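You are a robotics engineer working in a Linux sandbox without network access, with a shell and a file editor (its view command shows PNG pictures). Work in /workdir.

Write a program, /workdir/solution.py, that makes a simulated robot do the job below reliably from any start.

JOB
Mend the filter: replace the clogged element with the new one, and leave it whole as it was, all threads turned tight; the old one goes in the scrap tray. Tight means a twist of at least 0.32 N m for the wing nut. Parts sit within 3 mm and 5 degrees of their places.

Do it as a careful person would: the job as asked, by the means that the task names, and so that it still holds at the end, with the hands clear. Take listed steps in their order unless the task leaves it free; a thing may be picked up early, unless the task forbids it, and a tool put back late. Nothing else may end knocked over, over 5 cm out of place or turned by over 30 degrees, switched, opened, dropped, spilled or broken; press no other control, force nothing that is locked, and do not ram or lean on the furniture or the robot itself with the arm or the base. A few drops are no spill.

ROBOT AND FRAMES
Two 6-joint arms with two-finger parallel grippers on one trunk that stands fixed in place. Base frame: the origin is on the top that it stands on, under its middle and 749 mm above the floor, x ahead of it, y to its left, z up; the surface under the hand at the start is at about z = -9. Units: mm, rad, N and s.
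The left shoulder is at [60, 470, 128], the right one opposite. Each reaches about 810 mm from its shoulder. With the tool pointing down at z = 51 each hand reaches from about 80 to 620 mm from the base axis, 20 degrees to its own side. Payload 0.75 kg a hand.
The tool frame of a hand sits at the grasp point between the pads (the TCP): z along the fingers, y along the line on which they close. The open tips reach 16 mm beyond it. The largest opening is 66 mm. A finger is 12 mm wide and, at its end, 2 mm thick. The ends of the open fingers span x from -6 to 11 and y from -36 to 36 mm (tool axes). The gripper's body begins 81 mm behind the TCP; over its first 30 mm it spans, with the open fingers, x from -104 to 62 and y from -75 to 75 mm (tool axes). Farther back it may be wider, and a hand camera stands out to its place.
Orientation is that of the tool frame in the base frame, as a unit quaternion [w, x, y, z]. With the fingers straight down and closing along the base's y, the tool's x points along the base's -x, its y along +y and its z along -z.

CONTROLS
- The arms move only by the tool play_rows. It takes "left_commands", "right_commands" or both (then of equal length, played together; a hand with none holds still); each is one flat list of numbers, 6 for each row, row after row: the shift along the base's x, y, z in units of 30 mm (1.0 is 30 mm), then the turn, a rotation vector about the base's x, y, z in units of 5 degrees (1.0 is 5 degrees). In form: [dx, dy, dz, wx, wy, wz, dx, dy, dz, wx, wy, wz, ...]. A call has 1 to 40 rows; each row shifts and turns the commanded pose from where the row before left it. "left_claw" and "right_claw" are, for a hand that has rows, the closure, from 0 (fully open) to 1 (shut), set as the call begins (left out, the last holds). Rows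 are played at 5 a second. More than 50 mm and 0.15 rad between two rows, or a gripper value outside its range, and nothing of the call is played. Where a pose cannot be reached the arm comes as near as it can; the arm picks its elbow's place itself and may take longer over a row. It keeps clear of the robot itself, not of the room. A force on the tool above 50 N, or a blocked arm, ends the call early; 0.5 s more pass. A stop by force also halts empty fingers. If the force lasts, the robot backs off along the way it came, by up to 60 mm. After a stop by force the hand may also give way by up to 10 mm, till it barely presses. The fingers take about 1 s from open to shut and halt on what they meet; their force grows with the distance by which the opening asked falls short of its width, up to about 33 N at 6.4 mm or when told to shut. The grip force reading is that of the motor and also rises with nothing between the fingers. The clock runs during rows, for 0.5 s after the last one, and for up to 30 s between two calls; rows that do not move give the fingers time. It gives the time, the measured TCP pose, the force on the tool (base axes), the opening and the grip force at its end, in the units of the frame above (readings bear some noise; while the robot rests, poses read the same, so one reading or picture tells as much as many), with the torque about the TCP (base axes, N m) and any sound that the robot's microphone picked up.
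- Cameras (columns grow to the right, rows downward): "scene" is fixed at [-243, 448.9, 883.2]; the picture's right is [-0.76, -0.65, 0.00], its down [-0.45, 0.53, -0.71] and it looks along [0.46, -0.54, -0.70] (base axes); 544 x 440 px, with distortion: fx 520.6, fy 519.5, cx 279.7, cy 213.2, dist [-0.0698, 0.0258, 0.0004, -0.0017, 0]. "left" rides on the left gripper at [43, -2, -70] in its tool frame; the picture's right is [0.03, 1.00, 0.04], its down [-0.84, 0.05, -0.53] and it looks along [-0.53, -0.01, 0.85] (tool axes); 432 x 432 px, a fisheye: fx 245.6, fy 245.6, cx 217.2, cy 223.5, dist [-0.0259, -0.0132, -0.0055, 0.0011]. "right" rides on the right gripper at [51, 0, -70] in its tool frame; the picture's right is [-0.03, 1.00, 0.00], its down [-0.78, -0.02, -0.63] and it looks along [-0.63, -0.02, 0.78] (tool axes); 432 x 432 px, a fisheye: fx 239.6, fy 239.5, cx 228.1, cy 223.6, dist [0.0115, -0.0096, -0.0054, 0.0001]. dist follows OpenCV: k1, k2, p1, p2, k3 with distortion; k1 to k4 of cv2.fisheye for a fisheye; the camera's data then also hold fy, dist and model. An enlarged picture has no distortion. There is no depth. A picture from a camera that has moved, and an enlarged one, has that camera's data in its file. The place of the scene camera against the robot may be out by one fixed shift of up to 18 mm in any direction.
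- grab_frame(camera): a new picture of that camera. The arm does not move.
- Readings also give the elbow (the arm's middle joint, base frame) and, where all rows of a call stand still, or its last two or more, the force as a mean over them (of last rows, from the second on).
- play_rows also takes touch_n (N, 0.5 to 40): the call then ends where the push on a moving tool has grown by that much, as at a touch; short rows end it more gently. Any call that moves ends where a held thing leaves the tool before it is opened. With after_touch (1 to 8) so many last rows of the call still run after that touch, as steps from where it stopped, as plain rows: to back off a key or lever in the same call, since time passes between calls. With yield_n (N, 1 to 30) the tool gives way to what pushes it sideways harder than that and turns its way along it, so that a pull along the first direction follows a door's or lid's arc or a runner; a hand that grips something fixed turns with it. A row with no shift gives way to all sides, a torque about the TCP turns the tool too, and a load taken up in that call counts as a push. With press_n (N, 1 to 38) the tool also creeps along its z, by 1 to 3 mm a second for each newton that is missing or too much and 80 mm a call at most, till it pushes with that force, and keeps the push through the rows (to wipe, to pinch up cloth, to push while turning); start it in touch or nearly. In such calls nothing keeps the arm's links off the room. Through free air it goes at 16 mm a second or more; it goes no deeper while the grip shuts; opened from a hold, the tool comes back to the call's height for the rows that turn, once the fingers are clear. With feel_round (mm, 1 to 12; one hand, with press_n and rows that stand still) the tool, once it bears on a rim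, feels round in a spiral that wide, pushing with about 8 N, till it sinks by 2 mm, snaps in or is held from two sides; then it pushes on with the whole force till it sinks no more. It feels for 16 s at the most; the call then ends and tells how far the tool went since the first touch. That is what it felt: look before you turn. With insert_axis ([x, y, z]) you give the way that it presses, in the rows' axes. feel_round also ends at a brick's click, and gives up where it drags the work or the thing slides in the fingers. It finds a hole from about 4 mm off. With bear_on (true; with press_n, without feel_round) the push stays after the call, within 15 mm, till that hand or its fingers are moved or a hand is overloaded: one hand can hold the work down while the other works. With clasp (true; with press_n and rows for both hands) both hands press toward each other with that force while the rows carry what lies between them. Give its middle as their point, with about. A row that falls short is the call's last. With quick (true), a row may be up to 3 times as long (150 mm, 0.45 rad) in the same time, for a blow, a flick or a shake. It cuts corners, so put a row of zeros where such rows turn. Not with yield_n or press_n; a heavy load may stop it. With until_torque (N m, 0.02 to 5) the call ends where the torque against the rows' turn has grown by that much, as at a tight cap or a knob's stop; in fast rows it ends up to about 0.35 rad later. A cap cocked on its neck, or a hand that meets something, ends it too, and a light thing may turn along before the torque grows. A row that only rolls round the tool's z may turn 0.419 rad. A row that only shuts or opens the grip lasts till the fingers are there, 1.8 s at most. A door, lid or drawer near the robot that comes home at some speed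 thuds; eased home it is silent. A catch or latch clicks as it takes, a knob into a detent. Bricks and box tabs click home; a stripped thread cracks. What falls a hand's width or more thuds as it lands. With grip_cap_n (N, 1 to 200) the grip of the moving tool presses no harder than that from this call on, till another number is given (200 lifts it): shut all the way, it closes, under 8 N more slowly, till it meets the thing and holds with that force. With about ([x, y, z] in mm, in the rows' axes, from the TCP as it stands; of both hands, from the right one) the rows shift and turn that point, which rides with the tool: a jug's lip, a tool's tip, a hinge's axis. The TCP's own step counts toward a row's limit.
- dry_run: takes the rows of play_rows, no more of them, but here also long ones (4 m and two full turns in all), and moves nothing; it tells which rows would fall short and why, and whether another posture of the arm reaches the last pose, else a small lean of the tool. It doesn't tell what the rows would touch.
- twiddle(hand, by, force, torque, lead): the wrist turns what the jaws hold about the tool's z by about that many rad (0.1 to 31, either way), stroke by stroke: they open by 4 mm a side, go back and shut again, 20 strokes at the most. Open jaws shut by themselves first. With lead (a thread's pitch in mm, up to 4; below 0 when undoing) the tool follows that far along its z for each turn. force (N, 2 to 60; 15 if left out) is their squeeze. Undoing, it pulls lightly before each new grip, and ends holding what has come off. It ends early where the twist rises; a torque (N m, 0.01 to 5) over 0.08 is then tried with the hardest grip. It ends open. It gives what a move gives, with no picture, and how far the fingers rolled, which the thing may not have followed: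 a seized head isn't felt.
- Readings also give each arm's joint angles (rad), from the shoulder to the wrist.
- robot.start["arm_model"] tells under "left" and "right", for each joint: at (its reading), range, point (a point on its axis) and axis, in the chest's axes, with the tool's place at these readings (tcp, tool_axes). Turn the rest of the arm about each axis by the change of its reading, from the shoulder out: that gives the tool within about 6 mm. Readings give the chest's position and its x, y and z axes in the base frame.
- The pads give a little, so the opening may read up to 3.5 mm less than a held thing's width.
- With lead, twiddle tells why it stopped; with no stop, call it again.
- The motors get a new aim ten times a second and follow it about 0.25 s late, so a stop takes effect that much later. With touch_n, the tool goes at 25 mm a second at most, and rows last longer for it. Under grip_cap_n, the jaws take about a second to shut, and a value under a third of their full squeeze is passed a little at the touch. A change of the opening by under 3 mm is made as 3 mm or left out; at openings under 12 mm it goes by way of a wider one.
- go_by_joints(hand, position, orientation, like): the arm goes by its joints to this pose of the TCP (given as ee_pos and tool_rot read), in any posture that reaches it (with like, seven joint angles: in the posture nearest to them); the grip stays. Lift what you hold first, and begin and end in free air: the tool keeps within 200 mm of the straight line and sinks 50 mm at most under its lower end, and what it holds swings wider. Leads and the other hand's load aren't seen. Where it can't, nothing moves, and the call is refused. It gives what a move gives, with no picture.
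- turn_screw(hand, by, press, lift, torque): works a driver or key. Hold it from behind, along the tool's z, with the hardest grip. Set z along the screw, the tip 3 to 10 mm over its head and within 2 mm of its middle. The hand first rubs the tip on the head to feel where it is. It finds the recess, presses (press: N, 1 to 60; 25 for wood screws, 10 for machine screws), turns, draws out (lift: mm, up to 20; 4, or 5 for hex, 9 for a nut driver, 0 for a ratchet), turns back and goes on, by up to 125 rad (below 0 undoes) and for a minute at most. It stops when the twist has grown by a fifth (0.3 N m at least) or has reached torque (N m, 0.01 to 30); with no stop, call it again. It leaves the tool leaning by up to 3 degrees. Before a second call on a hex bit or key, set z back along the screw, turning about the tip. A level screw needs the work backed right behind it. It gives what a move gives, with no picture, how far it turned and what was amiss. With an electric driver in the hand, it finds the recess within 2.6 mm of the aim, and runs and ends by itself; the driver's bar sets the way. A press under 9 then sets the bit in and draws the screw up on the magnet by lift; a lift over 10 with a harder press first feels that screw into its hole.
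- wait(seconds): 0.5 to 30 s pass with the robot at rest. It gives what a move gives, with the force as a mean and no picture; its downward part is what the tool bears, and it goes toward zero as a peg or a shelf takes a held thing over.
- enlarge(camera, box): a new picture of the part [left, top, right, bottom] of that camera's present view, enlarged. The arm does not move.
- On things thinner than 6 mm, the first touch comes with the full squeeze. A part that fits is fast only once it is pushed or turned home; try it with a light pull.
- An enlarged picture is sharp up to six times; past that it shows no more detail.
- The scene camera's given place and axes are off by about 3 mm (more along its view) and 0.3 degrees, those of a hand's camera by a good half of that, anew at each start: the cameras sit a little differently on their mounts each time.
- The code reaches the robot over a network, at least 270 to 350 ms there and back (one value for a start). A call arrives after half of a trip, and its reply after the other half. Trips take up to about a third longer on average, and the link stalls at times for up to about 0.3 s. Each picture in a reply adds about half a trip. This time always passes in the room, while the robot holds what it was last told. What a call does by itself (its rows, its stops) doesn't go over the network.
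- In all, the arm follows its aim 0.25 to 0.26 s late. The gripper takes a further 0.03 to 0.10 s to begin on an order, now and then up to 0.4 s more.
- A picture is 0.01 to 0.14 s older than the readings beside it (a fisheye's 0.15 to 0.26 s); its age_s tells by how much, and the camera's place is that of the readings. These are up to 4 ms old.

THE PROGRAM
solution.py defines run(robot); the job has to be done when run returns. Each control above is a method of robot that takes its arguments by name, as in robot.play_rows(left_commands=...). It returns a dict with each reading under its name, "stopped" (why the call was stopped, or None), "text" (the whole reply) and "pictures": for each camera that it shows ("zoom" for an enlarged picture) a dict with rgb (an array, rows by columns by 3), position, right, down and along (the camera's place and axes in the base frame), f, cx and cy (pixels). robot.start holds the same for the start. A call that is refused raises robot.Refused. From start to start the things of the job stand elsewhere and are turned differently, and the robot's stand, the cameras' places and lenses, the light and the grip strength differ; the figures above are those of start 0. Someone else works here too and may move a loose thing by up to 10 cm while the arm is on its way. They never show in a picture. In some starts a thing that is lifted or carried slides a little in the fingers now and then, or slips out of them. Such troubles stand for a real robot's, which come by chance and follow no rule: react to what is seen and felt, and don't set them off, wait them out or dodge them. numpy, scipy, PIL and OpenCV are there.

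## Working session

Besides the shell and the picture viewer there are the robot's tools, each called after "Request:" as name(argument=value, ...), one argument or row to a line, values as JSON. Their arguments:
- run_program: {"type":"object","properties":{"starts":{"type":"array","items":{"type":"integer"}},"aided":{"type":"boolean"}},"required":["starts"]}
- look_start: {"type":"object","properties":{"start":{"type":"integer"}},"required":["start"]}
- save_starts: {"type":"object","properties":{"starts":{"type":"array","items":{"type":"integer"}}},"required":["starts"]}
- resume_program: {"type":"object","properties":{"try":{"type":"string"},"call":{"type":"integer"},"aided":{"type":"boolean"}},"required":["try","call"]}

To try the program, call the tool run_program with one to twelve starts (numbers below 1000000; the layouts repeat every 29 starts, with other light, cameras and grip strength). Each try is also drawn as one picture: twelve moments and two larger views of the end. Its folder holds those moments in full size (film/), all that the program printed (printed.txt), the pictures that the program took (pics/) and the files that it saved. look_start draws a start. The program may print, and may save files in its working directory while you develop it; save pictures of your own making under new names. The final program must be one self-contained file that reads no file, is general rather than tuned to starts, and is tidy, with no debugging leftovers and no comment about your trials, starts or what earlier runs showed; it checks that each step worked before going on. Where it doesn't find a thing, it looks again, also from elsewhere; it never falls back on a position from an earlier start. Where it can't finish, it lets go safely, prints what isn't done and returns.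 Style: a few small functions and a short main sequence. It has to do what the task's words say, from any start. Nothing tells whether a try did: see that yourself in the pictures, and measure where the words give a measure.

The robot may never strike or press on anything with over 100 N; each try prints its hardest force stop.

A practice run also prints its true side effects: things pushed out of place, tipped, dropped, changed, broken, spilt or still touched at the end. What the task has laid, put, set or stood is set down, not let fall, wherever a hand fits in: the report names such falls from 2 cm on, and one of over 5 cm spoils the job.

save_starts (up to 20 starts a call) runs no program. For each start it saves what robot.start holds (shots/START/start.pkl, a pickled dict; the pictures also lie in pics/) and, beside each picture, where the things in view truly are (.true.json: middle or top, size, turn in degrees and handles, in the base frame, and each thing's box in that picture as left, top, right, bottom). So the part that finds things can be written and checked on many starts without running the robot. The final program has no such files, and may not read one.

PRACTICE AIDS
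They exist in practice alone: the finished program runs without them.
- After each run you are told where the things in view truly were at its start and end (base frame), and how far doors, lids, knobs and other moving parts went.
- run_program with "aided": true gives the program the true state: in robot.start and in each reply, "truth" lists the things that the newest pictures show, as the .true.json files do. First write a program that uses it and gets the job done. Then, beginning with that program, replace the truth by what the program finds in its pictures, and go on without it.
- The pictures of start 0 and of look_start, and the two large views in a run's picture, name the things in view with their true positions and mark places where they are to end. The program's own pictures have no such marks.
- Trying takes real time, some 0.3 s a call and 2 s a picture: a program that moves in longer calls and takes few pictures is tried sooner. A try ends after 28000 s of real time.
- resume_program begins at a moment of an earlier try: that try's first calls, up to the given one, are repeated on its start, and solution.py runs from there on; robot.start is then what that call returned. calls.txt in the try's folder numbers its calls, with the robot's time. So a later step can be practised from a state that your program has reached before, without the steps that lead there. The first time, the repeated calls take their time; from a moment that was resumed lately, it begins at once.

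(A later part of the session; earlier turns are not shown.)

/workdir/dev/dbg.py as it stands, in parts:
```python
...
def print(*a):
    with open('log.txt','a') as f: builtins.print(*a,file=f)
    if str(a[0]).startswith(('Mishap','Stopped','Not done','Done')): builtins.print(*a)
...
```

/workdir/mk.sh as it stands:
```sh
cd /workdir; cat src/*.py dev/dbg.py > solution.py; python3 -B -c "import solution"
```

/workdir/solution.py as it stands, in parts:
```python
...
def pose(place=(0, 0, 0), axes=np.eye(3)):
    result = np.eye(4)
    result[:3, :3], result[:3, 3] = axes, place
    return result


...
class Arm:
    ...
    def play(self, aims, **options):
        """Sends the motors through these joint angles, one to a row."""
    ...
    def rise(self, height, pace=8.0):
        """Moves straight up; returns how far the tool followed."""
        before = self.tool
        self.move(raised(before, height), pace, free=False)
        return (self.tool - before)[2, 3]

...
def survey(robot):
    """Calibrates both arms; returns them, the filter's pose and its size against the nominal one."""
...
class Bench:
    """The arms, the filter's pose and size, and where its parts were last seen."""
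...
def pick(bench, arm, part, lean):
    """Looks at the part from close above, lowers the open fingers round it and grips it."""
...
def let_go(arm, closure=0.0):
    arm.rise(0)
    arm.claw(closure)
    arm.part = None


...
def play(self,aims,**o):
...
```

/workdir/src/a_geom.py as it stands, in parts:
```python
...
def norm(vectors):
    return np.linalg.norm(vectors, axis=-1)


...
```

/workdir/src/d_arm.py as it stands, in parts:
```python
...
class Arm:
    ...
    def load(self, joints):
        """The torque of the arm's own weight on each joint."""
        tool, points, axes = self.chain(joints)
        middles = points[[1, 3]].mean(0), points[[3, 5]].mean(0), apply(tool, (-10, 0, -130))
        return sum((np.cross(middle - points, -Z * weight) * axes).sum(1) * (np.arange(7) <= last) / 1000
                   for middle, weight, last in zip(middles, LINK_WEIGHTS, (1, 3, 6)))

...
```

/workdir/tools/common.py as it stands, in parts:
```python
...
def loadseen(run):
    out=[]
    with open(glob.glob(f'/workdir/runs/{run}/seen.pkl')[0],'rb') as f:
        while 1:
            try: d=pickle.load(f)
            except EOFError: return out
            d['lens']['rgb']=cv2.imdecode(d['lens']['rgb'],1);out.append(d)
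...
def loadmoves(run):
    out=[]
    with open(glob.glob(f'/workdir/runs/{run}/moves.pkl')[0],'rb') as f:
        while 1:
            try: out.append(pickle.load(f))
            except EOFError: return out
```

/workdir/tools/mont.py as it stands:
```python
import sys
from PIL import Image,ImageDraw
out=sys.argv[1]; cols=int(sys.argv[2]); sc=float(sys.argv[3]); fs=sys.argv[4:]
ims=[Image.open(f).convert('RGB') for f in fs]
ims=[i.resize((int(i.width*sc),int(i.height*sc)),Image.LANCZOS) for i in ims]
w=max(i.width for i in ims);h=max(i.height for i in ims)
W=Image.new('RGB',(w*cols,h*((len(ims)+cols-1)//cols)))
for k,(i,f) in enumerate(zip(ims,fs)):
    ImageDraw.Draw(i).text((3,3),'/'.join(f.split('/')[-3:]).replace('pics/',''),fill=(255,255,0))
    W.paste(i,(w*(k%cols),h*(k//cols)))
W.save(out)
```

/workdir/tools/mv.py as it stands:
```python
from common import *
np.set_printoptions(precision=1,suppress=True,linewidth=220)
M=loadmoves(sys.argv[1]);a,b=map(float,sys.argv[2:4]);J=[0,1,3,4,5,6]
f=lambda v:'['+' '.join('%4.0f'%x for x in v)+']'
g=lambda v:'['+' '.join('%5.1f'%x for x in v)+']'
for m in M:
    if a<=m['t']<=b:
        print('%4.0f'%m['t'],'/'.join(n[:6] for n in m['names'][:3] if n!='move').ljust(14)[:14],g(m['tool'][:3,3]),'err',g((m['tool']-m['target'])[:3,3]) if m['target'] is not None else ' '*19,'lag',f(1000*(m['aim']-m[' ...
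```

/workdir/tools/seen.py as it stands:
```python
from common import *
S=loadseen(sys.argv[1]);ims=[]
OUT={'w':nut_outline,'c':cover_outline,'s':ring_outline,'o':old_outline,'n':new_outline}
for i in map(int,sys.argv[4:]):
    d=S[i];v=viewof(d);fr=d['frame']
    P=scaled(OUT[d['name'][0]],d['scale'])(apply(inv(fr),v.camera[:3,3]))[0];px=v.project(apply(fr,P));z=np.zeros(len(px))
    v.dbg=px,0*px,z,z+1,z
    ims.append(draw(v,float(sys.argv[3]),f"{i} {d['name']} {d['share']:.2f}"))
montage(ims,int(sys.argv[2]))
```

```bash
cd /workdir && cp -r src /tmp/src021; grep -v "see\|off t" runs/021_start2/log.txt | head -12 | cut -c1-170; grep -B6 -A3 TEXT runs/021_start2/log.txt | cut -c1-170 | head -24; echo; grep -B4 -A8 TEXT runs/021_start15/log.txt | cut -c1-170;  grep -h "^cal\|PROBE\|^sight\|^mount\|REFUSED" runs/021*/log.txt | cut -c1-80 | paste - - - - | cut -c1-230
```

```text
cal [303.3 -62.3 -10.4] 61.20 1.25 6 6
search new element [ 359.2 -244.1  -12.1] 0.9426017328262329
room 120.0
plan wing nut right lean 0.00 cost 0.00 [303.3 -62.3 129.5] [ 125.  -155.   -10.4]
plan wing nut right lean 0.00 cost 0.00 [303.3 -62.3 129.5] [303.3 -62.3 129.5]
TEXT 401.6 right heard: thud stopped in row 10 (right hand): the held thing left the tool; the commanded pose is now the measured one
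Mishap: stopped in row 10 (right hand): the held thing left the tool; the commanded pose is now the measured one
search wing nut [ 379.2 -204.2   -7.5] 0.34978221380888525
search wing nut [ 348.4 -225.2   -6.6] 0.30935375857662845
search wing nut [ 309.7 -116.1   -6.2] 0.40094703275765947
search wing nut [575.  -89.2  -7.1] 0.33693499209275884
search wing nut [ 367.9 -260.5  -13.9] 0.3350104966506459
  off t346 [-2.6  1.6 15.5] q7 -1.63 lag -0.021 Fz 5.9 T -0.15 w 18.5
    see15 wing nut 0.81 d [0.9 0.1 1.4] seat [ 0.1 -1.3  9.2] tilt [0.3 0.2] hand [-5.6 -0.5 15. ]
  off t367 [-2.9  1.7 17.6] q7 -1.64 lag -0.020 Fz 6.0 T -0.16 w 18.1
    see16 wing nut 0.82 d [-1.  -0.   0.4] seat [-0.9 -1.3  9.6] tilt [0.6 0.3] hand [-5.8 -0.7 20. ]
  off t388 [-1.5  0.9 17.2] q7 -1.63 lag -0.026 Fz 2.7 T -0.12 w 18.5
    see17 wing nut 0.79 d [-0.7  0.2 -0.6] seat [ 1.1 -2.7 18.6] tilt [-1.5  1. ] hand [ 1.2 -0.  17.1]
TEXT 401.6 right heard: thud stopped in row 10 (right hand): the held thing left the tool; the commanded pose is now the measured one
Mishap: stopped in row 10 (right hand): the held thing left the tool; the commanded pose is now the measured one
    see18 wing nut 0.09 d [ 3.8 -1.5 12.2] seat [ 3.8 -1.5 12.2] tilt [0.3 0. ] hand [-1.  -3.5 64.1]
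    see19 wing nut 0.35 d [ 4.2 -4.2  2.9] seat [  75.9 -141.9 -137. ] tilt [-0.1 -0.1] hand [-190.4   59.8  332.7]

    see57 cover 0.97 d [ 1.1  3.2 -2.5] seat [  72.6 -367.5 -121.5] tilt [0.6 0.4] hand [ 2.3  3.9 89.2]
    see58 cover 0.98 d [ 0.2  0.8 -0.8] seat [  72.7 -366.7 -122.3] tilt [0.7 0.4] hand [ 3.   0.7 39.2]
    lower 12.3/3/0 8.3/4/0 4.7/1/0 2.9/3/0 1.0/3/0 -0.1/4/1
  shut t964 [ 1.2 -0.2  1.6] q7 0.03 lag -0.009 Fz 0.1 T -0.04 w 55.1
TEXT 967.3 right stopped in row 10 (right hand): the held thing left the tool; the commanded pose is now the measured one
Mishap: stopped in row 10 (right hand): the held thing left the tool; the commanded pose is now the measured one
    see59 cover 0.25 d [ 3.2  4.5 -1.6] seat [ 3.2  4.5 -1.6] tilt [0.3 0. ] hand [-5.7 -2.3 88.9]
    see60 cover 0.98 d [ 1.1  1.  -2.2] seat [  67.8 -350.3 -119.3] tilt [-0.   0.6] hand [  15.4 -104.6  330.8]
    see61 cover 0.30 d [-1.8  6.2 -2.9] seat [ -45.1   44.9 -120. ] tilt [-0.1  0.1] hand [-96.5 290.9 331.5]
    see62 cover 0.40 d [-1.4 -7.4 -3.7] seat [ 295.3 -213.7 -120.8] tilt [-0.8  0.3] hand [-249.9 -108.1  331.9]
search cover [ 291.1 -449.    -1.8] 0.9833333333333333
    see63 cover 1.00 d [-1.4 -1.1 -1.4] seat [  66.4 -351.4 -120.7] tilt [-0.2  0.6] hand [  16.3 -105.1  391.1]
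plan cover right lean 0.00 cost 0.18 [ 291.1 -449.    -1.8] [223.3 -98.7 117.5]
cal [ 271.1 -136.7   -5.3] 61.97 0.99 6 6	PROBE wing nut [-2.3  1.  -4.6] [ 285.2 -460.1   -6.1]	PROBE cover [-2.1  1.  -1.7] [ 387.6 -508.7   -3.8]	PROBE sight ring [-2.  -0.2 -2.7] [ 292.2 -570.2   -5.4]
cal [274.2 -43.7   4.2] 58.70 1.12 6 6	PROBE wing nut [-3.2 -0.1  4.5] [ 103.5 -160.9    0.4]	PROBE cover [-3.4 -0.2  1.9] [ 180.  -238.3    3.7]	PROBE sight ring [-4.8 -0.  -0.4] [ 279.5 -359.1    3.2]
cal [188.5  33.9  -4.6] 53.53 1.01 6 6	PROBE fail wing nut [341.1 473.2  -6.8]	PROBE cover [-2.5 -0.4  1.2] [ 19.9 162.4  -6.4]	PROBE sight ring [-3.6  0.2 -0.6] [291.2 575.7  -5.8]
cal [223.3 -98.7   0.4] 56.61 1.14 6 6	PROBE wing nut [-1.1 -4.7  2.3] [ 314.8 -355.2   -6.6]	PROBE cover [-1.3 -3.9  3.2] [ 296.1 -465.4   -4.7]	PROBE sight ring [-1.2 -4.6  3.1] [ 390.1 -525.    -6.3]
cal [205.2 -57.3  -6.9] 55.80 0.96 6 6	PROBE fail wing nut [  59.8 -201.9   -8.4]	PROBE cover [-2.2 -2.  -0.2] [ 345.8 -310.5   -6.9]	PROBE sight ring [-2.6 -1.2 -0.7] [ 289.9 -410.2   -8. ]
cal [295.6 -42.8  -1.7] 54.00 1.10 6 6	PROBE fail wing nut [ 130.1 -155.4   -4.2]	PROBE cover [-1.8 -0.5  1.4] [ 352.2 -273.1   -2.3]	PROBE sight ring [-2.  -1.3 -0.5] [ 239.  -284.6   -3. ]
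cal [248.5 -88.2  -7.1] 56.46 0.92 6 6	PROBE wing nut [-2.2 -2.3 -3.7] [ 298.9 -474.8   -7.8]	PROBE cover [-1.7 -0.1 -0.9] [ 403.7 -525.9   -6.9]	PROBE sight ring [-1.5  0.2 -0.5] [ 300.1 -585.1   -7.9]
cal [303.3 -62.3 -10.4] 61.20 1.25 6 6	cal [ 290.  -115.2   -4.5] 58.02 0.98 6 6	PROBE wing nut [-0.1 -1.6 -2. ] [ 329.8 -330.    -7. ]	PROBE cover [-0.  -1.8 -1. ] [ 300.8 -440.5   -4.6]
PROBE sight ring [ 0.3 -1.9 -0.1] [ 375.  -526.4   -6.8]	cal [ 226.4 -142.     2.6] 60.90 1.02 6 6	PROBE wing nut [-1.9 -1.8 -2.8] [ 296.7 -520.3   -1. ]	PROBE cover [-3.3 -0.7  0.7] [ 408.2 -545.     0.9]
PROBE sight ring [-3.  -0.2  0.4] [ 259.7 -334.9    0.3]	cal [257.6  -4.2  -4.2] 61.84 1.19 6 6	PROBE fail wing nut [ 109.5 -165.3   -6.8]	PROBE cover [-4.7 -0.5 -0.5] [ 340.1 -430.5   -3.3]
PROBE sight ring [-1.9 -0.1 -0.9] [  44.8 -256.9   -5.6]	cal [299.9  32.9  -2. ] 54.33 0.79 6 6	PROBE wing nut [-4.  -1.8 -3. ] [123.4 139.9  -3.9]	PROBE cover [-3.7  0.1 -0.5] [300.6 458.9  -1.3]
PROBE sight ring [-1.5  2.1 -0. ] [130.4 251.7  -2.8]			
```

```bash
cd /workdir && sed -n 6,135p runs/021_start23/log.txt | cut -c1-140 | sed 's/wing nut//; s/tilt \[[^]]*\]//' | awk 'NR<50 || NR>95'
```

```text
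    see3 new element 0.97 d [-0.9 -1.2  1.3] seat [ -37.5 -211.8  -35.3]  hand [-101.9  143.   390.8]
room 120.0
plan  left lean 0.00 cost 0.00 [299.9  32.9 122.2] [120. 145.  -2.]
plan  left lean 0.00 cost 0.00 [299.9  32.9 122.2] [299.9  32.9 122.2]
    see4  0.88 d [ 0.  -0.6  1.9] seat [ 0.  -0.6  1.9]  hand [-0.6 -2.  51.6]
  off t115 [ 0.6  0.  15.7] q7 1.54 lag 0.007 Fz -1.0 T -0.19 w 16.2
    see5  0.85 d [ 0.4 -0.2  0.6] seat [ 0.4 -0.8  2.5]  hand [-0.3 -1.3 17. ]
  off t136 [ 1.   0.8 16.1] q7 1.55 lag 0.009 Fz -0.3 T -0.21 w 16.2
    see6  0.89 d [-0.3 -0.1  0.6] seat [ 0.1 -0.9  3.1]  hand [-1.9 -0.1 15.3]
  off t158 [ 2.1  1.3 17. ] q7 1.54 lag 0.006 Fz -0.4 T -0.18 w 16.2
    see7  0.89 d [0.2 0.4 0.6] seat [ 0.3 -0.4  3.8]  hand [-2.8  0.8 17.4]
  off t177 [ 1.6  0.6 15.6] q7 1.55 lag 0.007 Fz 0.4 T -0.18 w 16.2
    see8  0.87 d [ 0.1 -0.4  0.5] seat [ 0.4 -0.8  4.3]  hand [-2.1 -0.7 15.6]
  off t201 [ 2.1  1.4 16. ] q7 1.54 lag 0.006 Fz 1.1 T -0.16 w 16.2
    see9  0.88 d [-0.2  0.2  0.5] seat [ 0.2 -0.7  4.8]  hand [-2.2 -0.6 15.7]
  off t221 [ 1.7  0.8 16.2] q7 1.55 lag 0.005 Fz 0.7 T -0.17 w 16.2
    see10  0.88 d [0.3 0.1 0.9] seat [ 0.5 -0.6  5.6]  hand [-2.2 -0.2 16.5]
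  off t243 [ 1.3  0.8 17.2] q7 1.56 lag 0.003 Fz 5.6 T -0.19 w 16.2
    see11  0.88 d [-0.   0.1  0.1] seat [ 0.5 -0.5  5.8]  hand [-2.1 -0.  18.1]
  off t268 [ 1.8  1.  16.6] q7 1.54 lag 0.006 Fz 0.4 T -0.21 w 16.2
    see12  0.86 d [-0.3  0.   0.6] seat [ 0.1 -0.5  6.4]  hand [-2.3 -0.5 16.6]
  off t288 [ 1.4  0.8 17.2] q7 1.55 lag 0.004 Fz 3.3 T -0.18 w 16.2
    see13  0.86 d [ 0.  -0.1  0.6] seat [ 0.1 -0.6  7. ]  hand [-1.3 -0.2 17. ]
  off t311 [ 1.8  0.9 17.3] q7 1.55 lag 0.003 Fz 3.6 T -0.15 w 16.0
    see14  0.86 d [ 0.1 -0.2  0.6] seat [ 0.2 -0.8  7.5]  hand [-0.9 -0.  17.1]
  off t334 [ 2.3  1.5 16.8] q7 1.55 lag 0.003 Fz 0.2 T -0.1 w 16.2
    see15  0.88 d [0.1 0.  0.8] seat [ 0.3 -0.8  8.3]  hand [-2.9  0.5 16.1]
  off t354 [ 1.5  1.1 15.7] q7 1.55 lag 0.003 Fz 6.6 T -0.18 w 16.2
    see16  0.86 d [-0.1  0.2  0.4] seat [ 0.3 -0.5  8.8]  hand [-1.7  1.6 15.9]
  off t374 [ 1.3  0.6 16.6] q7 1.54 lag 0.007 Fz 2.4 T -0.16 w 16.2
    see17  0.87 d [-0.2 -0.1  0.7] seat [ 0.  -0.6  9.5]  hand [-1.4  0.7 17.5]
  off t395 [ 2.   0.4 16.6] q7 1.55 lag 0.000 Fz 6.5 T -0.19 w 16.2
    see18  0.86 d [ 0.2 -0.1  0.6] seat [ 0.3 -0.7 10.1]  hand [-2.3  0.8 18.9]
  off t416 [ 1.9  0.9 16.5] q7 1.55 lag 0.001 Fz 6.9 T -0.14 w 16.2
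    see19  0.88 d [ 0.2 -0.1 -0.2] seat [ 0.5 -0.9  9.9]  hand [-2.7  1.  19.4]
  off t438 [ 1.5  1.  15.9] q7 1.55 lag -0.001 Fz 1.0 T -0.15 w 16.2
    see20  0.88 d [-0.2 -0.1  0.1] seat [ 0.3 -1.  10. ]  hand [-2.7  1.9 16.5]
  off t460 [ 1.6  0.7 15.4] q7 1.54 lag 0.006 Fz 4.9 T -0.11 w 16.2
    see21  0.88 d [ 0.2  0.2 -0.1] seat [ 0.5 -0.8  9.9]  hand [-0.9  0.6 18. ]
  off t486 [ 1.   0.8 15.7] q7 1.55 lag 0.001 Fz 1.1 T -0.12 w 16.2
    see22  0.87 d [-0.3  0.1  0. ] seat [ 0.2 -0.7 10. ]  hand [-2.3  1.  17.1]
  off t509 [ 2.2  0.7 17. ] q7 1.54 lag 0.003 Fz 4.3 T -0.17 w 16.2
    see23  0.88 d [-0.1 -0.   0.1] seat [ 0.2 -0.8 10. ]  hand [-2.2 -0.  19.9]
  off t531 [ 1.5  0.4 15.7] q7 1.55 lag 0.003 Fz 4.6 T -0.17 w 16.2
    see24  0.89 d [ 0.1 -0.1 -0.2] seat [ 0.3 -0.8  9.8]  hand [-1.9 -0.5 18.3]
  off t552 [ 1.8  0.8 16.1] q7 1.55 lag 0.006 Fz 6.3 T -0.11 w 16.2
    see25  0.88 d [ 0.2 -0.3  0. ] seat [ 0.5 -1.2  9.8]  hand [-2.6  0.2 16.3]
  off t572 [ 1.6  1.1 16. ] q7 1.55 lag 0.008 Fz 7.6 T -0.14 w 16.2
Mishap: the  does not come off
    see48  0.87 d [-0.   0.1  0.4] seat [ 0.2 -0.8 10.2]  hand [-2.9  0.8 19.4]
  off t1075 [ 2.4  1.5 16.9] q7 1.55 lag 0.018 Fz 4.8 T -0.13 w 16.2
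Mishap: the  does not come off
    see49  0.83 d [ 0.3 -0.5  9.7] seat [ 0.3 -0.5  9.7]  hand [-1.8  0.9 63.7]
room 120.0
plan  left lean 0.00 cost 0.00 [300.1  32.4 131.9] [125. 140.  -2.]
plan  left lean 0.00 cost 0.00 [300.1  32.4 131.9] [299.9  32.9 122.2]
    see50  0.91 d [-0.4  0.2  0.4] seat [-0.1 -0.3 10.1]  hand [-1.1 -2.3 53.6]
  off t1130 [ 1.4  0.9 16.6] q7 1.54 lag 0.015 Fz 1.5 T -0.13 w 16.2
    see51  0.67 d [-0.4 -0.  -0.1] seat [-0.5 -6.1 18. ]  hand [ 1.4  0.1 16.1]
    see52  0.47 d [-0.1 -0.3 -0.2] seat [-176.1  107.4  -54.4]  hand [ 1.1 -0.  16.3]
    lower 10.7/3/0 7.5/1/0 6.7/3/1 3.4/2/1 0.3/3/1 -1.5/4/1 -1.5/11/1
    see53  0.78 d [ 0.1  0.3 -0.8] seat [-176.5  107.1 -126.2]  hand [ 0.5  1.3 52.4]
room 120.0
plan cover left lean 0.00 cost 0.00 [299.9  32.9 110.4] [300. 460.  -2.]
    see54 cover 0.78 d [ 0.1 -0.3  0.1] seat [ 0.1 -0.3  0.1]  hand [ 4.2  1.7 90.1]
    see55 cover 0.82 d [ 0.3 -0.3 -0.1] seat [ 0.4 -0.6  0. ]  hand [ 2.4  1.2 37.6]
    lower 10.7/2/0 9.7/3/0 8.0/0/1 7.4/2/2 6.5/2/2 1.8/-1/3 0.2/3/2
  shut t1218 [0.2 0.2 0.1] q7 -0.05 lag 0.008 Fz 1.2 T 0.07 w 52.5
    see56 cover 1.00 d [-0.2  0.3  0.1] seat [  0.2 427.6 -43.9]  hand [ 3.5  0.  17.9]
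    lower 12.7/4/0 8.6/4/0 5.9/3/0 3.3/1/0 0.9/3/0 0.5/9/0 0.2/12/1
    see57 cover 0.99 d [0.3 0.1 0.4] seat [   0.8  426.  -111.8]  hand [ 3.1  0.6 44.1]
room 120.0
plan sight ring left lean 0.00 cost 0.00 [299.9  32.9  86.1] [130. 250.  -2.]
    see58 sight ring 0.80 d [ 0.1  0.1 -0.9] seat [ 0.1  0.1 -0.9]  hand [ 3.4 -0.1 94.6]
    see59 sight ring 0.81 d [ 0.7 -0.9 -0.2] seat [ 0.8 -0.8 -1.1]  hand [ 3.7 -0.8 53. ]
    lower 11.3/3/2 8.1/3/2 5.8/1/2 5.3/4/2 3.9/3/3 1.6/4/3 -2.3/3/3
  shut t1315 [0.4 0.5 0.6] q7 -0.05 lag 0.020 Fz 0.0 T 0.04 w 53.0
    see60 sight ring 0.93 d [0.5 0.6 0.2] seat [-167.5  219.3  -20.6]  hand [ 3.5  0.  21.1]
    lower 20.7/3/0 13.7/4/0 8.1/3/0 4.5/3/0 1.1/3/0 -1.3/10/0 -1.5/19/0
    see61 sight ring 0.96 d [0.1 0.6 0.6] seat [-169.4  218.9  -88.9]  hand [ 2.2  0.2 54.3]
tray [312. 250.] [135. 160.]
plan old element left lean 0.00 cost 0.00 [299.9  32.9  31.8] [312.5 250.    2. ]
    see62 old element 0.79 d [ 0.  -0.1 -0.5] seat [ 0.  -0.1 -0.5]  hand [  4.   -0.1 121.4]
    see63 old element 0.84 d [ 0.2 -0.  -0.1] seat [ 0.3 -0.2 -0.7]  hand [ 3.5 -0.2 81.4]
```

```bash
cd /workdir/tools && python3 mv.py 021_start23 415 465 | grep -v "settle"; python3 mv.py 021_start23 1128 1150; echo; python3 mv.py 021_start2 380 403; python3 - <<'E'
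from common import *
M=loadmoves('021_start15')
for m in M:
    if 960<m['t']<970: print(m['t'],m['names'][:2],m['tool'][:3,3],m['w'])
for run in sorted(glob.glob('/workdir/runs/0[12][1379]_*/moves.pkl')):
    r=run.split('/')[-2];M=loadmoves(r);o=[]
    for a,b in zip(M,M[1:]):
        if 'lift_nut' in b['names']: o.append('%.1f/%.0f'%(b['tool'][2,3]-a['tool'][2,3],b['F'][2])+('' if 'lift_nut' not in a['names'] else '*'))
    print(r,' '.join(o[:16]))
E
python3 seen.py 021_start2 6 0.7 15 16 17 19 20 21; cd ..; python3 tools/mont.py v/m2.png 3 1 runs/021_start2/film/11*.png $(ls runs/021_start2/pics/*_right.png | sed -n 4,5p)
```

```text
 416 roll/unscre/sh [302.0  33.1 148.8] err                     lag [  13   17  -10    6    3    1] b [   1    0    7    2  -12   -2] F [   3   -3    7] 16.2
 417 rise/lift_n    [301.9  33.1 148.8] err [ -0.1  -0.0  -4.0] lag [   1    0  -12    2    2   -4] b [   1    0    7    2  -12   -2] F [   2   -4    0] 16.2
 419 rise/let_go    [301.9  33.3 149.1] err [ -0.1   0.2   0.2] lag [   2   11   -9   -1    6   -1] b [   1    0    7    2  -12   -2] F [   5   -8    5] 16.2
 420 claw/let_go/un [301.9  32.9 149.0] err                     lag [   1   11  -10    1    9   -2] b [   1    0    7    2  -12   -2] F [  -1    1   -0] 59.5
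 426 roll/grip_n/un [302.0  34.3 151.5] err                     lag [   2    8    3    3  -12  -14] b [   1    0    7    2  -12   -2] F [  -5   10   -3] 59.5
 432 claw/seize/gri [298.9  31.1 147.9] err                     lag [   1    0    0    3  -12  -11] b [   1    1    6    4  -10   -5] F [  -1    1   -1] 16.2
 438 roll/unscre/sh [301.9  32.9 148.1] err                     lag [   9    5   -7    2   -4   -1] b [   1    1    6    4  -10   -5] F [   2   -0    1] 16.2
 439 rise/lift_n    [301.8  32.9 148.1] err [ -0.1  -0.0  -4.0] lag [   1    0  -13    4    4   -5] b [   1    1    6    4  -10   -5] F [   2   -4    0] 16.2
 440 rise/let_go    [301.8  33.0 148.1] err [  0.0   0.1   0.0] lag [   2    6   -3    2   -0   -4] b [   1    1    6    4  -10   -5] F [   2   -4    2] 16.2
 442 claw/let_go/un [302.8  31.4 147.5] err                     lag [   2    4   -2    2    9   -4] b [   1    1    6    4  -10   -5] F [   4   -9    2] 59.0
 448 roll/grip_n/un [301.7  34.8 148.8] err                     lag [   2    4    2    5  -15  -14] b [   1    1    6    4  -10   -5] F [  -5    9   -3] 59.0
 454 claw/seize/gri [298.9  31.4 147.8] err                     lag [   2   14   -9    3   -2   -5] b [   1    3    1    4   -7   -5] F [  -3    5    1] 16.2
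 460 roll/unscre/sh [301.8  32.6 147.7] err                     lag [   9   15  -10    1    1    6] b [   1    3    1    4   -7   -5] F [   0    0    5] 16.2
 461 rise/lift_n    [301.7  32.5 147.7] err [ -0.1  -0.1  -4.0] lag [   1    3  -17    4    7   -5] b [   1    3    1    4   -7   -5] F [  -0    1   -2] 16.2
 462 rise/let_go    [301.7  32.6 147.8] err [  0.0   0.1   0.1] lag [   2   10  -10    2    5   -4] b [   1    3    1    4   -7   -5] F [  -0    1    1] 16.2
 464 claw/let_go/un [302.5  31.2 147.7] err                     lag [   2   10  -10    1   13   -5] b [   1    3    1    4   -7   -5] F [   3   -4    0] 59.0
1130 roll/unscre/sh [301.1  33.5 149.0] err                     lag [  11   -1   -7   -4   15   15] b [   6   -9   12    7  -12    6] F [   8  -12    2] 16.2
1131 rise/lift_n    [301.6  31.0 152.6] err [  0.5  -2.5  -0.4] lag [   9   -3   -7   -5   15    8] b [   6   -9   12    7  -12    6] F [   7  -13    2] 16.2
1133 rise/lift_n    [300.6  28.4 156.3] err [ -1.1  -2.7  -1.3] lag [   6   -2  -11   -4   16    7] b [   6   -9   12    7  -12    6] F [   7  -11    1] 16.2
1135 travel/bring   [298.7  27.6 170.5] err [ -1.9  -0.8  -5.4] lag [   6   -4  -21   -3   14   13] b [   6   -9   12    7  -12    6] F [   1   -0   -6] 16.2
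1141 travel/bring   [123.6 139.7 176.4] err [ -1.5   1.1   0.4] lag [  17  -13   14  -10  -11    7] b [   6   -9   12    7  -12    6] F [   2   -8    1] 16.2
1144 travel/bring   [124.2 139.2  84.1] err [ -0.9   0.6  -0.1] lag [  19    3   15  -16  -14   20] b [   8   -7   10    0  -12    8] F [   0   -1    2] 16.2
1146 settle/bring   [124.6 139.6  71.1] err [ -0.3   0.7  -0.2] lag [  17    5   12  -11  -10   25] b [  11   -6    9   -6  -12   11] F [   1   -1    3] 16.2
1148 lower/place    [124.1 138.8  65.3] err [ -0.8  -0.0   0.2] lag [  16    5   13  -12  -11   23] b [  11   -5    8   -8  -11   12] F [   1   -2    4] 16.2
1149 lower/place    [124.2 138.5  60.4] err [ -0.7  -0.4   1.2] lag [  11    6   16  -12  -15   25] b [  11   -5    8   -8  -11   12] F [   1   -1    3] 16.2

 381 settle/grip_n  [303.7 -64.6 156.1] err [  0.0  -0.3   0.9] lag [  -3  -11   11  -10   -7  -12] b [  -1   -0   -0   -4    1   -7] F [   4    8    1] 59.1
 383 claw/seize/gri [304.2 -64.4 155.7] err                     lag [  -4  -12   11   -6   -4  -11] b [   1   -1    2   -6   -2   -7] F [   6   10    2] 18.3
 388 roll/unscre/sh [300.9 -62.7 156.2] err                     lag [ -15   -6    4   -1    3  -26] b [   1   -1    2   -6   -2   -7] F [   5   12    3] 18.5
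 390 rise/lift_n    [301.4 -63.0 161.3] err [  0.6  -0.2   1.1] lag [  -3   -1   -2    7   -4  -15] b [   1   -1    2   -6   -2   -7] F [  -2   -5   -4] 18.5
 391 rise/lift_n    [302.8 -64.2 165.2] err [  1.4  -1.3  -1.1] lag [  -0   -1   -8    5    0   -9] b [   1   -1    2   -6   -2   -7] F [  -1   -4   -4] 18.5
 394 travel/bring   [305.4 -64.1 186.6] err [  2.6   0.1   0.2] lag [   1   -2   -3    5    4  -15] b [   1   -1    2   -6   -2   -7] F [  -2   -4   -4] 18.5
 398 travel/bring   [127.3 -154.8 186.0] err [  2.2  -1.0  -0.4] lag [   7  -14   11    4  -10   -5] b [   1   -1    2   -6   -2   -7] F [   2    7    2] 18.5
 403 travel/bring   [124.4 -153.1  82.6] err [ -0.8   0.7   5.9] lag [   0    0    0    0    0    0] b [   1   -2    3   -2   -5   -8] F [  -0    0   -0] 0.0
960.9 ['move', 'settle'] [ 298.72 -466.08   12.48] 65.9
962.4 ['move', 'settle'] [ 299.52 -465.76   13.49] 65.9
964.1 ['claw', 'seize'] [ 300.67 -465.51   14.81] 55.1
968.4 ['move', 'travel'] [ 301.23 -465.26  106.69] 0.0
017_start16 0.2/-16 0.1/-16 0.1/-12 3.7/-5 4.7/-4* 3.3/-4 4.0/-4* 3.6/-5 4.8/-4* 4.0/-5 3.7/-5* 1.6/-4 3.6/-6*
017_start2 0.3/1 0.3/2 0.2/3 0.4/2 0.3/2 0.4/2 0.3/2 1.5/1 0.3/3 0.2/3 0.4/3 2.3/2 9.8/2*
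017_start28 0.0/-15 0.1/-14 3.7/-4 5.3/-5*
017_start3 0.1/-16 0.2/-19 2.5/-4 3.8/-5*
019_start0 0.1/-4 0.2/-9 2.4/-5 4.3/-2*
019_start1 3.7/-4 5.9/-4*
019_start10 0.1/-19 0.1/-9 3.3/-4 4.1/-5*
019_start11 0.1/-18 0.1/-18 3.4/-5 5.0/-5*
019_start16 0.1/-17 0.1/-17 0.1/-15 0.1/-16 4.6/-4 5.1/-4*
019_start2 0.1/-14 0.2/-13 0.1/-13 0.2/-11 4.1/-3 5.3/-5*
019_start4 -0.0/-6 2.0/-4 3.5/-4*
019_start5 4.7/-4 7.8/-5*
019_start6 3.5/-4 3.1/-4*
019_start7 0.1/-11 -0.0/-19 -0.0/-18 0.1/-16 3.3/-5 3.5/-5*
019_start8 -0.0/-17 -0.0/-15 -0.0/-16 4.3/-5 4.8/-5*
019_start9 4.0/-4 4.4/-4*
021_start12 0.1/-16 3.0/-4 4.5/-4*
021_start13 0.0/-10 6.2/-4 6.4/-4*
021_start14 -0.0/-12 0.2/-11 0.1/-13 -0.0/-9 0.8/-4 1.6/-5 3.4/-5*
021_start15 0.1/-16 4.6/-3 4.1/-5*
021_start17 0.2/-17 0.1/-12 0.1/-10 4.5/-5 4.4/-5*
021_start18 0.0/-14 0.1/-10 4.2/-4 3.4/-4*
021_start19 0.0/-12 0.0/-10 0.1/-8 0.1/-11 2.9/-4 3.1/-4*
021_start2 0.4/-18 0.2/-12 0.1/-13 0.1/-14 5.1/-4 3.9/-4*
021_start20 0.1/-11 2.1/-6 2.4/-6*
021_start21 4.1/-5 5.3/-5*
021_start22 -0.0/-9 0.0/-9 2.5/-4 3.5/-4*
021_start23 0.1/-12 0.1/-12 0.0/-12 0.1/-11 0.0/-10 0.0/-7 0.1/-10 -0.0/-0 -0.0/0 -0.0/0 -0.0/-2 0.5/-1 -0.0/-3 -0.0/-1 0.0/-1 0.0/-1
```

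View /workdir/v/m2.png

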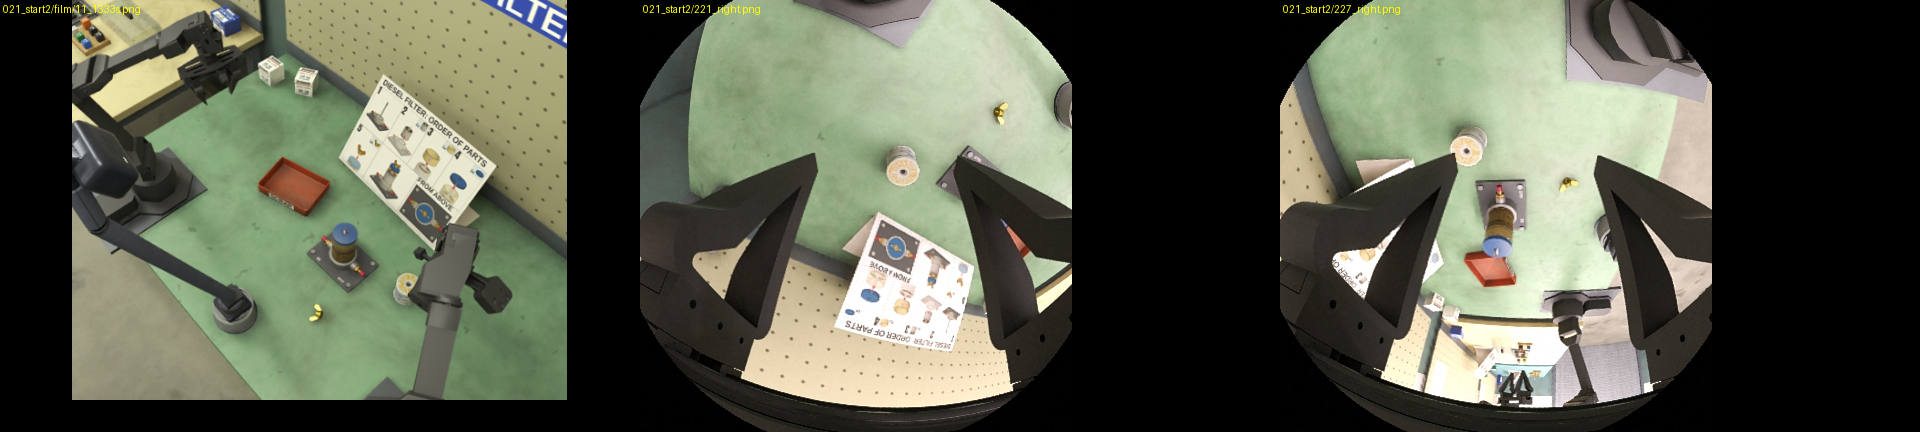

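```bash
cd /workdir/tools && python3 - <<'E'
from common import *
np.set_printoptions(precision=1)
import collections
n=collections.Counter()
for f in sorted(glob.glob('/workdir/runs/019*/seen.pkl')+glob.glob('/workdir/runs/021*/seen.pkl')):
    run=f.split('/')[-2];o=[]
    for i,d in enumerate(loadseen(run)):
        if d['tilt']:
            dv=(d['frame']-d['guess'])[:3,3];n[d['name']]+=1
            if abs(dv[2])>2: o.append('%d %s %.1f w%.1f'%(i,d['name'],dv[2],d['width']))
    if o: print(run,' | '.join(o))
print(n)
E
cd ..; for f in runs/019*/log.txt runs/021*/log.txt; do grep -c " slip t" $f; done | tr '\n' ' '; echo; grep -n "" runs/019_start2/calls.txt | sed -n '205,222p' | cut -c1-100; grep -A14 "search wing" runs/021_start17/log.txt | grep search | head -12;  grep -A14 "search wing" runs/021_start22/log.txt | grep search | head -12
```

```text
019_start11 39 sight ring -2.7 w52.5 | 44 cover -3.1 w52.5
019_start2 33 old element -3.0 w60.0
019_start8 18 cover -2.6 w55.4 | 41 sight ring -4.2 w55.3
021_start20 15 wing nut -4.1 w17.1 | 19 cover -5.5 w55.8 | 27 old element -6.6 w56.4
Counter({'wing nut': 105, 'cover': 81, 'sight ring': 81, 'new element': 46, 'old element': 35})
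4 4 4 4 24 4 4 4 4 7 4 4 4 4 4 4 4 4 4 0 4 4 4 4 
205:205 467.6 s play_rows
206:206 469.3 s play_rows
207:207 470.8 s play_rows
208:208 472.2 s play_rows
209:209 473.7 s play_rows
210:210 475.2 s play_rows
211:211 476.9 s play_rows
212:212 479.2 s play_rows
213:213 479.5 s enlarge
214:214 484.1 s play_rows
215:215 487.4 s play_rows
216:216 488.8 s play_rows
217:217 489.2 s grab_frame
218:218 495.0 s play_rows
219:219 496.5 s play_rows
220:220 496.8 s enlarge
221:221 499.3 s play_rows
222:222 499.7 s enlarge
search wing nut [ 230.5 -185.1   -5.5] 0.36298636894721487
search wing nut [410.5 -48.9 -10.1] 0.33391389316185976
search wing nut [406.2 -12.1  -9.6] 0.40566323473937527
search wing nut [395.8 -65.9  -6.8] 0.35299554454746535
search wing nut [ 225.4 -191.1  -10.4] 0.386102608076108
search wing nut [214.5 166.8  -7. ] 0.23406552541170186
search wing nut [246.2 264.   -5.9] 0.34149368086671517
search wing nut [150.8 340.3  -5.9] 0.45936347412907214
search wing nut [243.5 258.   -4.2] 0.2619763692220052
search wing nut [151.6 340.2  -5.8] 0.47838415956185526
search cover [ 343.6 -312.5   -7.1] 0.9708333333333333
search sight ring [ 287.3 -411.4   -8.7] 0.713972678127059
search wing nut [ 247.3 -296.1   -1. ] 0.29539623085969413
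search wing nut [ 207.3 -282.6   -3.3] 0.265984594806347
search wing nut [263.7 -49.4  -0.2] 0.3454465731283776
search wing nut [ 496.3 -197.3   -5.9] 0.35894926343645367
search wing nut [ 502.3 -208.1   -6.5] 0.3856876398061777
search wing nut [241.8 312.6  -7.7] 0.26574171568218025
search wing nut [536.8 565.9  -1.4] 0.23386429630108732
search wing nut [258.1  42.7  -5. ] 0.3651206147043329
search wing nut [254.1 349.4  -7.8] 0.2580321982032374
search wing nut [241.1 312.   -5. ] 0.2905145617352416
search cover [ 335.4 -431.    -3.8] 0.95
search sight ring [  42.9 -257.    -6.5] 0.7759275032359467
```

```bash
cd /workdir && grep -n "grab_frame" runs/019_start2/calls.txt | head -4; cat > dev/e7.py <<'E'
def run(robot):
    bench=Bench(*survey(robot));nut=bench.nut;arm=bench.arms[0];bench.new.frame=pose((358,-244,-10))
    nut.frame=pose((136,-140,bench.base[2,3]))
    for hold,cap in ((2,200),(6,200),(9,200),(11,200),(9,8),(11,8)):
        nut.hold=hold
        try:
            arm.play([arm.aim],grip_cap_n=cap)
        except Exception as e: print('cap',e)
        pick(bench,arm,nut,0);w=[arm.width]
        arm.rise(7)
        try:
            for k in range(10):
                arm.play([arm.aim]*6);w.append(arm.width)
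        except Trouble as t: print('lost')
        print('HOLD',hold,cap,w,arm.reply['right_gripper_force'])
        arm.rise(-6);let_go(arm);arm.rise(40)
E
sh mk.sh; cat dev/e7.py >> solution.py
```

```text
36:36 77.9 s grab_frame
39:39 81.1 s grab_frame
177:177 416.9 s grab_frame
217:217 489.2 s grab_frame
```

Request:
resume_program(
  try="019_start2",
  call=176,
)

```text
start 2: the program crashed; ended at 418 s after 1 calls; force stops 0; side effects: none; picture: runs/022_start2/film.png
truly, at the start (base frame, mm): new element middle [353.0, -245.0, 26.0], turned -103.0 degrees; sight ring middle [302.0, -66.0, 107.0], turned -89.0 degrees; filter cover middle [302.0, -66.0, 128.0], turned -89.0 degrees; wing nut middle [302.0, -66.0, 150.0], turned -176.0 degrees; clogged element middle [302.0, -66.0, 63.0], turned -89.0 degrees; scrap tray top [356.0, 195.0, -1.0], turned -75.0 degrees; scrap tray middle [356.0, 195.0, 12.0], turned -75.0 degrees; leaflet middle [610.0, -15.0, 123.0], turned -94.0 degrees
truly, at the end (base frame, mm): new element middle [353.0, -245.0, 26.0], turned -103.0 degrees; sight ring middle [302.0, -66.0, 107.0], turned -89.0 degrees; filter cover middle [302.0, -66.0, 128.0], turned -89.0 degrees; wing nut middle [137.0, -142.0, 8.0], turned -88.0 degrees; clogged element middle [302.0, -66.0, 63.0], turned -89.0 degrees; scrap tray top [356.0, 195.0, -1.0], turned -75.0 degrees; scrap tray middle [356.0, 195.0, 12.0], turned -75.0 degrees
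Traceback (most recent call last):
  File "solution.py", line 1156, in run
    bench=Bench(*survey(robot));nut=bench.nut;arm=bench.arms[0];bench.new.frame=pose((358,-244,-10))
                 ~~~~~~^^^^^^^
  File "solution.py", line 628, in survey
    arms = [Arm(robot, side) for side in ("left", "right")]
            ~~~^^^^^^^^^^^^^
  File "solution.py", line 356, in __init__
    first = View(robot.start["pictures"][side])
                 ~~~~~~~~~~~~~~~~~~~~~~~^^^^^^
KeyError: 'left'
```

```bash
cd /workdir && cat > dev/resume.py <<'E'
_survey=survey
def survey(robot):
    for c in ('left','right','scene'):
        if c not in robot.start['pictures']: robot.start['pictures'][c]=robot.grab_frame(camera=c)['pictures'][c]
    return _survey(robot)
E
sh mk.sh; cat dev/resume.py dev/e7.py >> solution.py
```

```text
(no output)
```

Request:
resume_program(
  try="019_start2",
  call=176,
)

```text
start 2: the program crashed; ended at 760 s after 180 calls; force stops 0; side effects: the hand isn't clear of us filter nut; picture: runs/023_start2/film.png
truly, at the start (base frame, mm): new element middle [353.0, -245.0, 26.0], turned -103.0 degrees; sight ring middle [302.0, -66.0, 107.0], turned -89.0 degrees; filter cover middle [302.0, -66.0, 128.0], turned -89.0 degrees; wing nut middle [302.0, -66.0, 150.0], turned -176.0 degrees; clogged element middle [302.0, -66.0, 63.0], turned -89.0 degrees; scrap tray top [356.0, 195.0, -1.0], turned -75.0 degrees; scrap tray middle [356.0, 195.0, 12.0], turned -75.0 degrees; leaflet middle [610.0, -15.0, 123.0], turned -94.0 degrees
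truly, at the end (base frame, mm): new element middle [353.0, -245.0, 26.0], turned -103.0 degrees; sight ring middle [302.0, -66.0, 107.0], turned -89.0 degrees; filter cover middle [302.0, -66.0, 128.0], turned -89.0 degrees; wing nut middle [139.0, -140.0, 8.0], turned -87.0 degrees; clogged element middle [302.0, -66.0, 63.0], turned -89.0 degrees; scrap tray top [356.0, 195.0, -1.0], turned -75.0 degrees; scrap tray middle [356.0, 195.0, 12.0], turned -75.0 degrees
Traceback (most recent call last):
  File "solution.py", line 1169, in run
    arm.rise(7)
    ~~~~~~~~^^^
  File "solution.py", line 490, in rise
    self.move(raised(before, height), pace, free=False)
    ~~~~~~~~~^^^^^^^^^^^^^^^^^^^^^^^^^^^^^^^^^^^^^^^^^^
  File "solution.py", line 458, in move
    self.play(aims + aims[-1:] * 2)
    ~~~~~~~~~^^^^^^^^^^^^^^^^^^^^^^
  File "solution.py", line 1147, in play
    try: _play(self,aims,**o)
         ~~~~~^^^^^^^^^^^^^^^
  File "solution.py", line 433, in play
    raise Trouble(reason)
<run_path>.Trouble: stopped in row 4 (right hand): the held thing left the tool; the commanded pose is now the measured one
```

```bash
cd /workdir && grep "HOLD\|shut\|lost\|cap\|TEXT" $(ls -d runs/* | tail -1)/log.txt
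```

```text
  shut t534 [-0.3 -1.2 -0.6] q7 -0.33 lag 0.004 Fz 3.6 T -0.06 w 18.7
HOLD 2 200 [18.7, 18.7, 18.7, 18.7, 18.7, 18.7, 18.7, 18.7, 18.7, 18.7, 18.7] 32.2
  shut t592 [-0.6 -0.5 -0.5] q7 -0.33 lag -0.008 Fz -0.6 T -0.1 w 17.4
HOLD 6 200 [17.4, 17.4, 17.4, 17.4, 17.4, 17.4, 17.4, 17.4, 17.4, 17.4, 17.4] 32.2
  shut t649 [0.2 0.8 0.6] q7 -0.34 lag -0.003 Fz 0.7 T 0.01 w 15.5
HOLD 9 200 [15.5, 15.5, 15.5, 15.5, 15.5, 15.5, 15.5, 15.5, 15.5, 15.5, 15.5] 32.0
  shut t701 [-0.5 -0.6 -0.8] q7 -0.34 lag -0.004 Fz 2.2 T 0.01 w 15.4
HOLD 11 200 [15.4, 15.4, 15.4, 15.4, 15.4, 15.4, 15.4, 15.4, 15.4, 15.4, 15.4] 31.9
  shut t756 [-0.1  0.7  0.6] q7 -0.34 lag -0.000 Fz -0.8 T -0.08 w 15.9
TEXT 758.5 right stopped in row 4 (right hand): the held thing left the tool; the commanded pose is now the measured one
```

```bash
cd /workdir
cd tools; cat > bias.py <<'E'
from common import *
import collections
np.set_printoptions(precision=0)
for f in sorted(glob.glob(f'/workdir/runs/{sys.argv[1]}*/moves.pkl')):
    r=f.split('/')[-2];M=loadmoves(r);main=collections.Counter(m['side'] for m in M).most_common(1)[0][0]
    B=np.array([m['bias'][[0,1,3,4,5,6]]*1000 for m in M if m['side']==main])
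    runs=[len(list(g)) for k,g in itertools.groupby(M,lambda m:'settle' in m['names'][:2]) if k]
    print(r,main[0],'mean',B.mean(0),'sd',B.std(0),'settle n',len(runs),'mean %.1f'%np.mean(runs),'>=8:',sum(n>=8 for n in runs),'maxF %.0f'%max(norm(m['F']) for m in M))
E
python3 bias.py 021; python3 mv.py 021_start23 420 433;  python3 mv.py 021_start23 1030 1052; python3 -c "
import pickle;d=pickle.load(open('/workdir/shots/0/start.pkl','rb'));print(d['arm_model']['right']['range'],d['arm_model']['right']['point'])"
```

```text
021_start12 r mean [-0. -2.  2.  1. -2.  1.] sd [2. 4. 5. 4. 3. 4.] settle n 38 mean 2.1 >=8: 0 maxF 21
021_start13 r mean [ 2. -6.  8. -2. -5.  2.] sd [3. 4. 5. 4. 5. 6.] settle n 44 mean 3.9 >=8: 5 maxF 19
021_start14 l mean [ 1.  3. -7.  2.  5. -5.] sd [2. 3. 4. 3. 5. 5.] settle n 48 mean 2.5 >=8: 1 maxF 19
021_start15 r mean [ 3.  2. -4.  1.  3.  1.] sd [2. 5. 6. 2. 5. 3.] settle n 50 mean 2.4 >=8: 1 maxF 19
021_start17 r mean [-1.  8. -7. -0. -1.  1.] sd [3. 4. 3. 2. 4. 3.] settle n 43 mean 2.0 >=8: 0 maxF 20
021_start18 r mean [ 1.  2. -2. -1.  1.  1.] sd [2. 4. 5. 3. 5. 4.] settle n 47 mean 2.8 >=8: 1 maxF 20
021_start19 r mean [ 1.  4. -4.  1. -0. -8.] sd [2. 4. 3. 2. 4. 4.] settle n 46 mean 2.4 >=8: 0 maxF 21
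021_start2 r mean [-2. -3.  3. -1. -1. -4.] sd [3. 3. 3. 2. 4. 4.] settle n 15 mean 3.3 >=8: 0 maxF 20
021_start20 r mean [-3.  2. -4.  4.  1. -4.] sd [2. 2. 3. 3. 3. 3.] settle n 45 mean 2.1 >=8: 0 maxF 19
021_start21 r mean [-0.  2. -6. -1.  4.  4.] sd [2. 5. 4. 2. 3. 5.] settle n 43 mean 2.4 >=8: 2 maxF 23
021_start22 r mean [ 1.  2. -7.  2.  6. 10.] sd [2. 5. 5. 3. 6. 3.] settle n 42 mean 2.5 >=8: 1 maxF 18
021_start23 l mean [ 5. -2.  3. -4. -2.  8.] sd [3. 5. 8. 6. 9. 6.] settle n 84 mean 2.6 >=8: 2 maxF 21
 420 claw/let_go/un [301.9  32.9 149.0] err                     lag [   1   11  -10    1    9   -2] b [   1    0    7    2  -12   -2] F [  -1    1   -0] 59.5
 426 roll/grip_n/un [302.0  34.3 151.5] err                     lag [   2    8    3    3  -12  -14] b [   1    0    7    2  -12   -2] F [  -5   10   -3] 59.5
 429 settle/grip_n  [299.7  31.9 147.8] err [  0.7   0.7  -0.2] lag [   6   10   -1    7  -11   -2] b [   1    0    7    2  -12   -2] F [  -5   13   -3] 59.5
 430 settle/grip_n  [299.3  30.6 147.9] err [  0.2  -0.6  -0.2] lag [   1    1   -2    4   -7  -11] b [   1    1    7    4  -12   -4] F [   0   -1   -0] 59.5
 432 claw/seize/gri [298.9  31.1 147.9] err                     lag [   1    0    0    3  -12  -11] b [   1    1    6    4  -10   -5] F [  -1    1   -1] 16.2
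1031 roll/unscre/sh [302.4  33.3 148.4] err                     lag [  18   12   -4    0   -1   18] b [   3   -4   12    4  -12    9] F [   1    2    3] 16.2
1032 rise/lift_n    [302.4  33.3 148.3] err [  0.0  -0.0  -4.1] lag [   3   -4   -7    4    2    7] b [   3   -4   12    4  -12    9] F [   2   -4   -1] 16.2
1034 rise/let_go    [302.3  33.6 148.5] err [ -0.1   0.3   0.3] lag [   5    6   -4   -1    5   11] b [   3   -4   12    4  -12    9] F [   5   -9    5] 16.2
1036 claw/let_go/un [301.7  32.7 147.1] err                     lag [   4    7  -10   -4   14   12] b [   3   -4   12    4  -12    9] F [   2   -4    1] 59.8
1042 roll/grip_n/un [302.9  35.2 151.1] err                     lag [   4    4    9    5  -15   -5] b [   3   -4   12    4  -12    9] F [  -3    6   -1] 59.8
1044 settle/grip_n  [299.0  32.4 148.4] err [  0.2   1.2   0.4] lag [   9    4    8    5  -18   12] b [   3   -4   12    4  -12    9] F [  -6   11   -4] 59.8
1045 settle/grip_n  [299.3  31.7 148.3] err [  0.4   0.5   0.3] lag [   4   -5   20    5  -16    3] b [   3   -4   12    4  -12    9] F [   3   -6    3] 59.8
1047 claw/seize/gri [298.8  31.9 148.3] err                     lag [   4   -5   21    4  -19    5] b [   3   -4   12    4  -12    8] F [  -2    4   -1] 16.2
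[[-3.05433, 3.05433], [-1.81514, 1.22173], [0.0, 0.0], [0.03491, 3.10669], [-3.05433, 3.05433], [-1.8326, 2.19911], [-3.05433, 3.05433]] [[60.0, -470.0, -48.0], [60.0, -470.0, 0.0], [60.0, -470.0, 0.0], [66.9, -464.9, 305.8], [217.7, -355.1, 377.9], [293.0, -300.1, 414.0], [291.5, -301.1, 309.3]]
```

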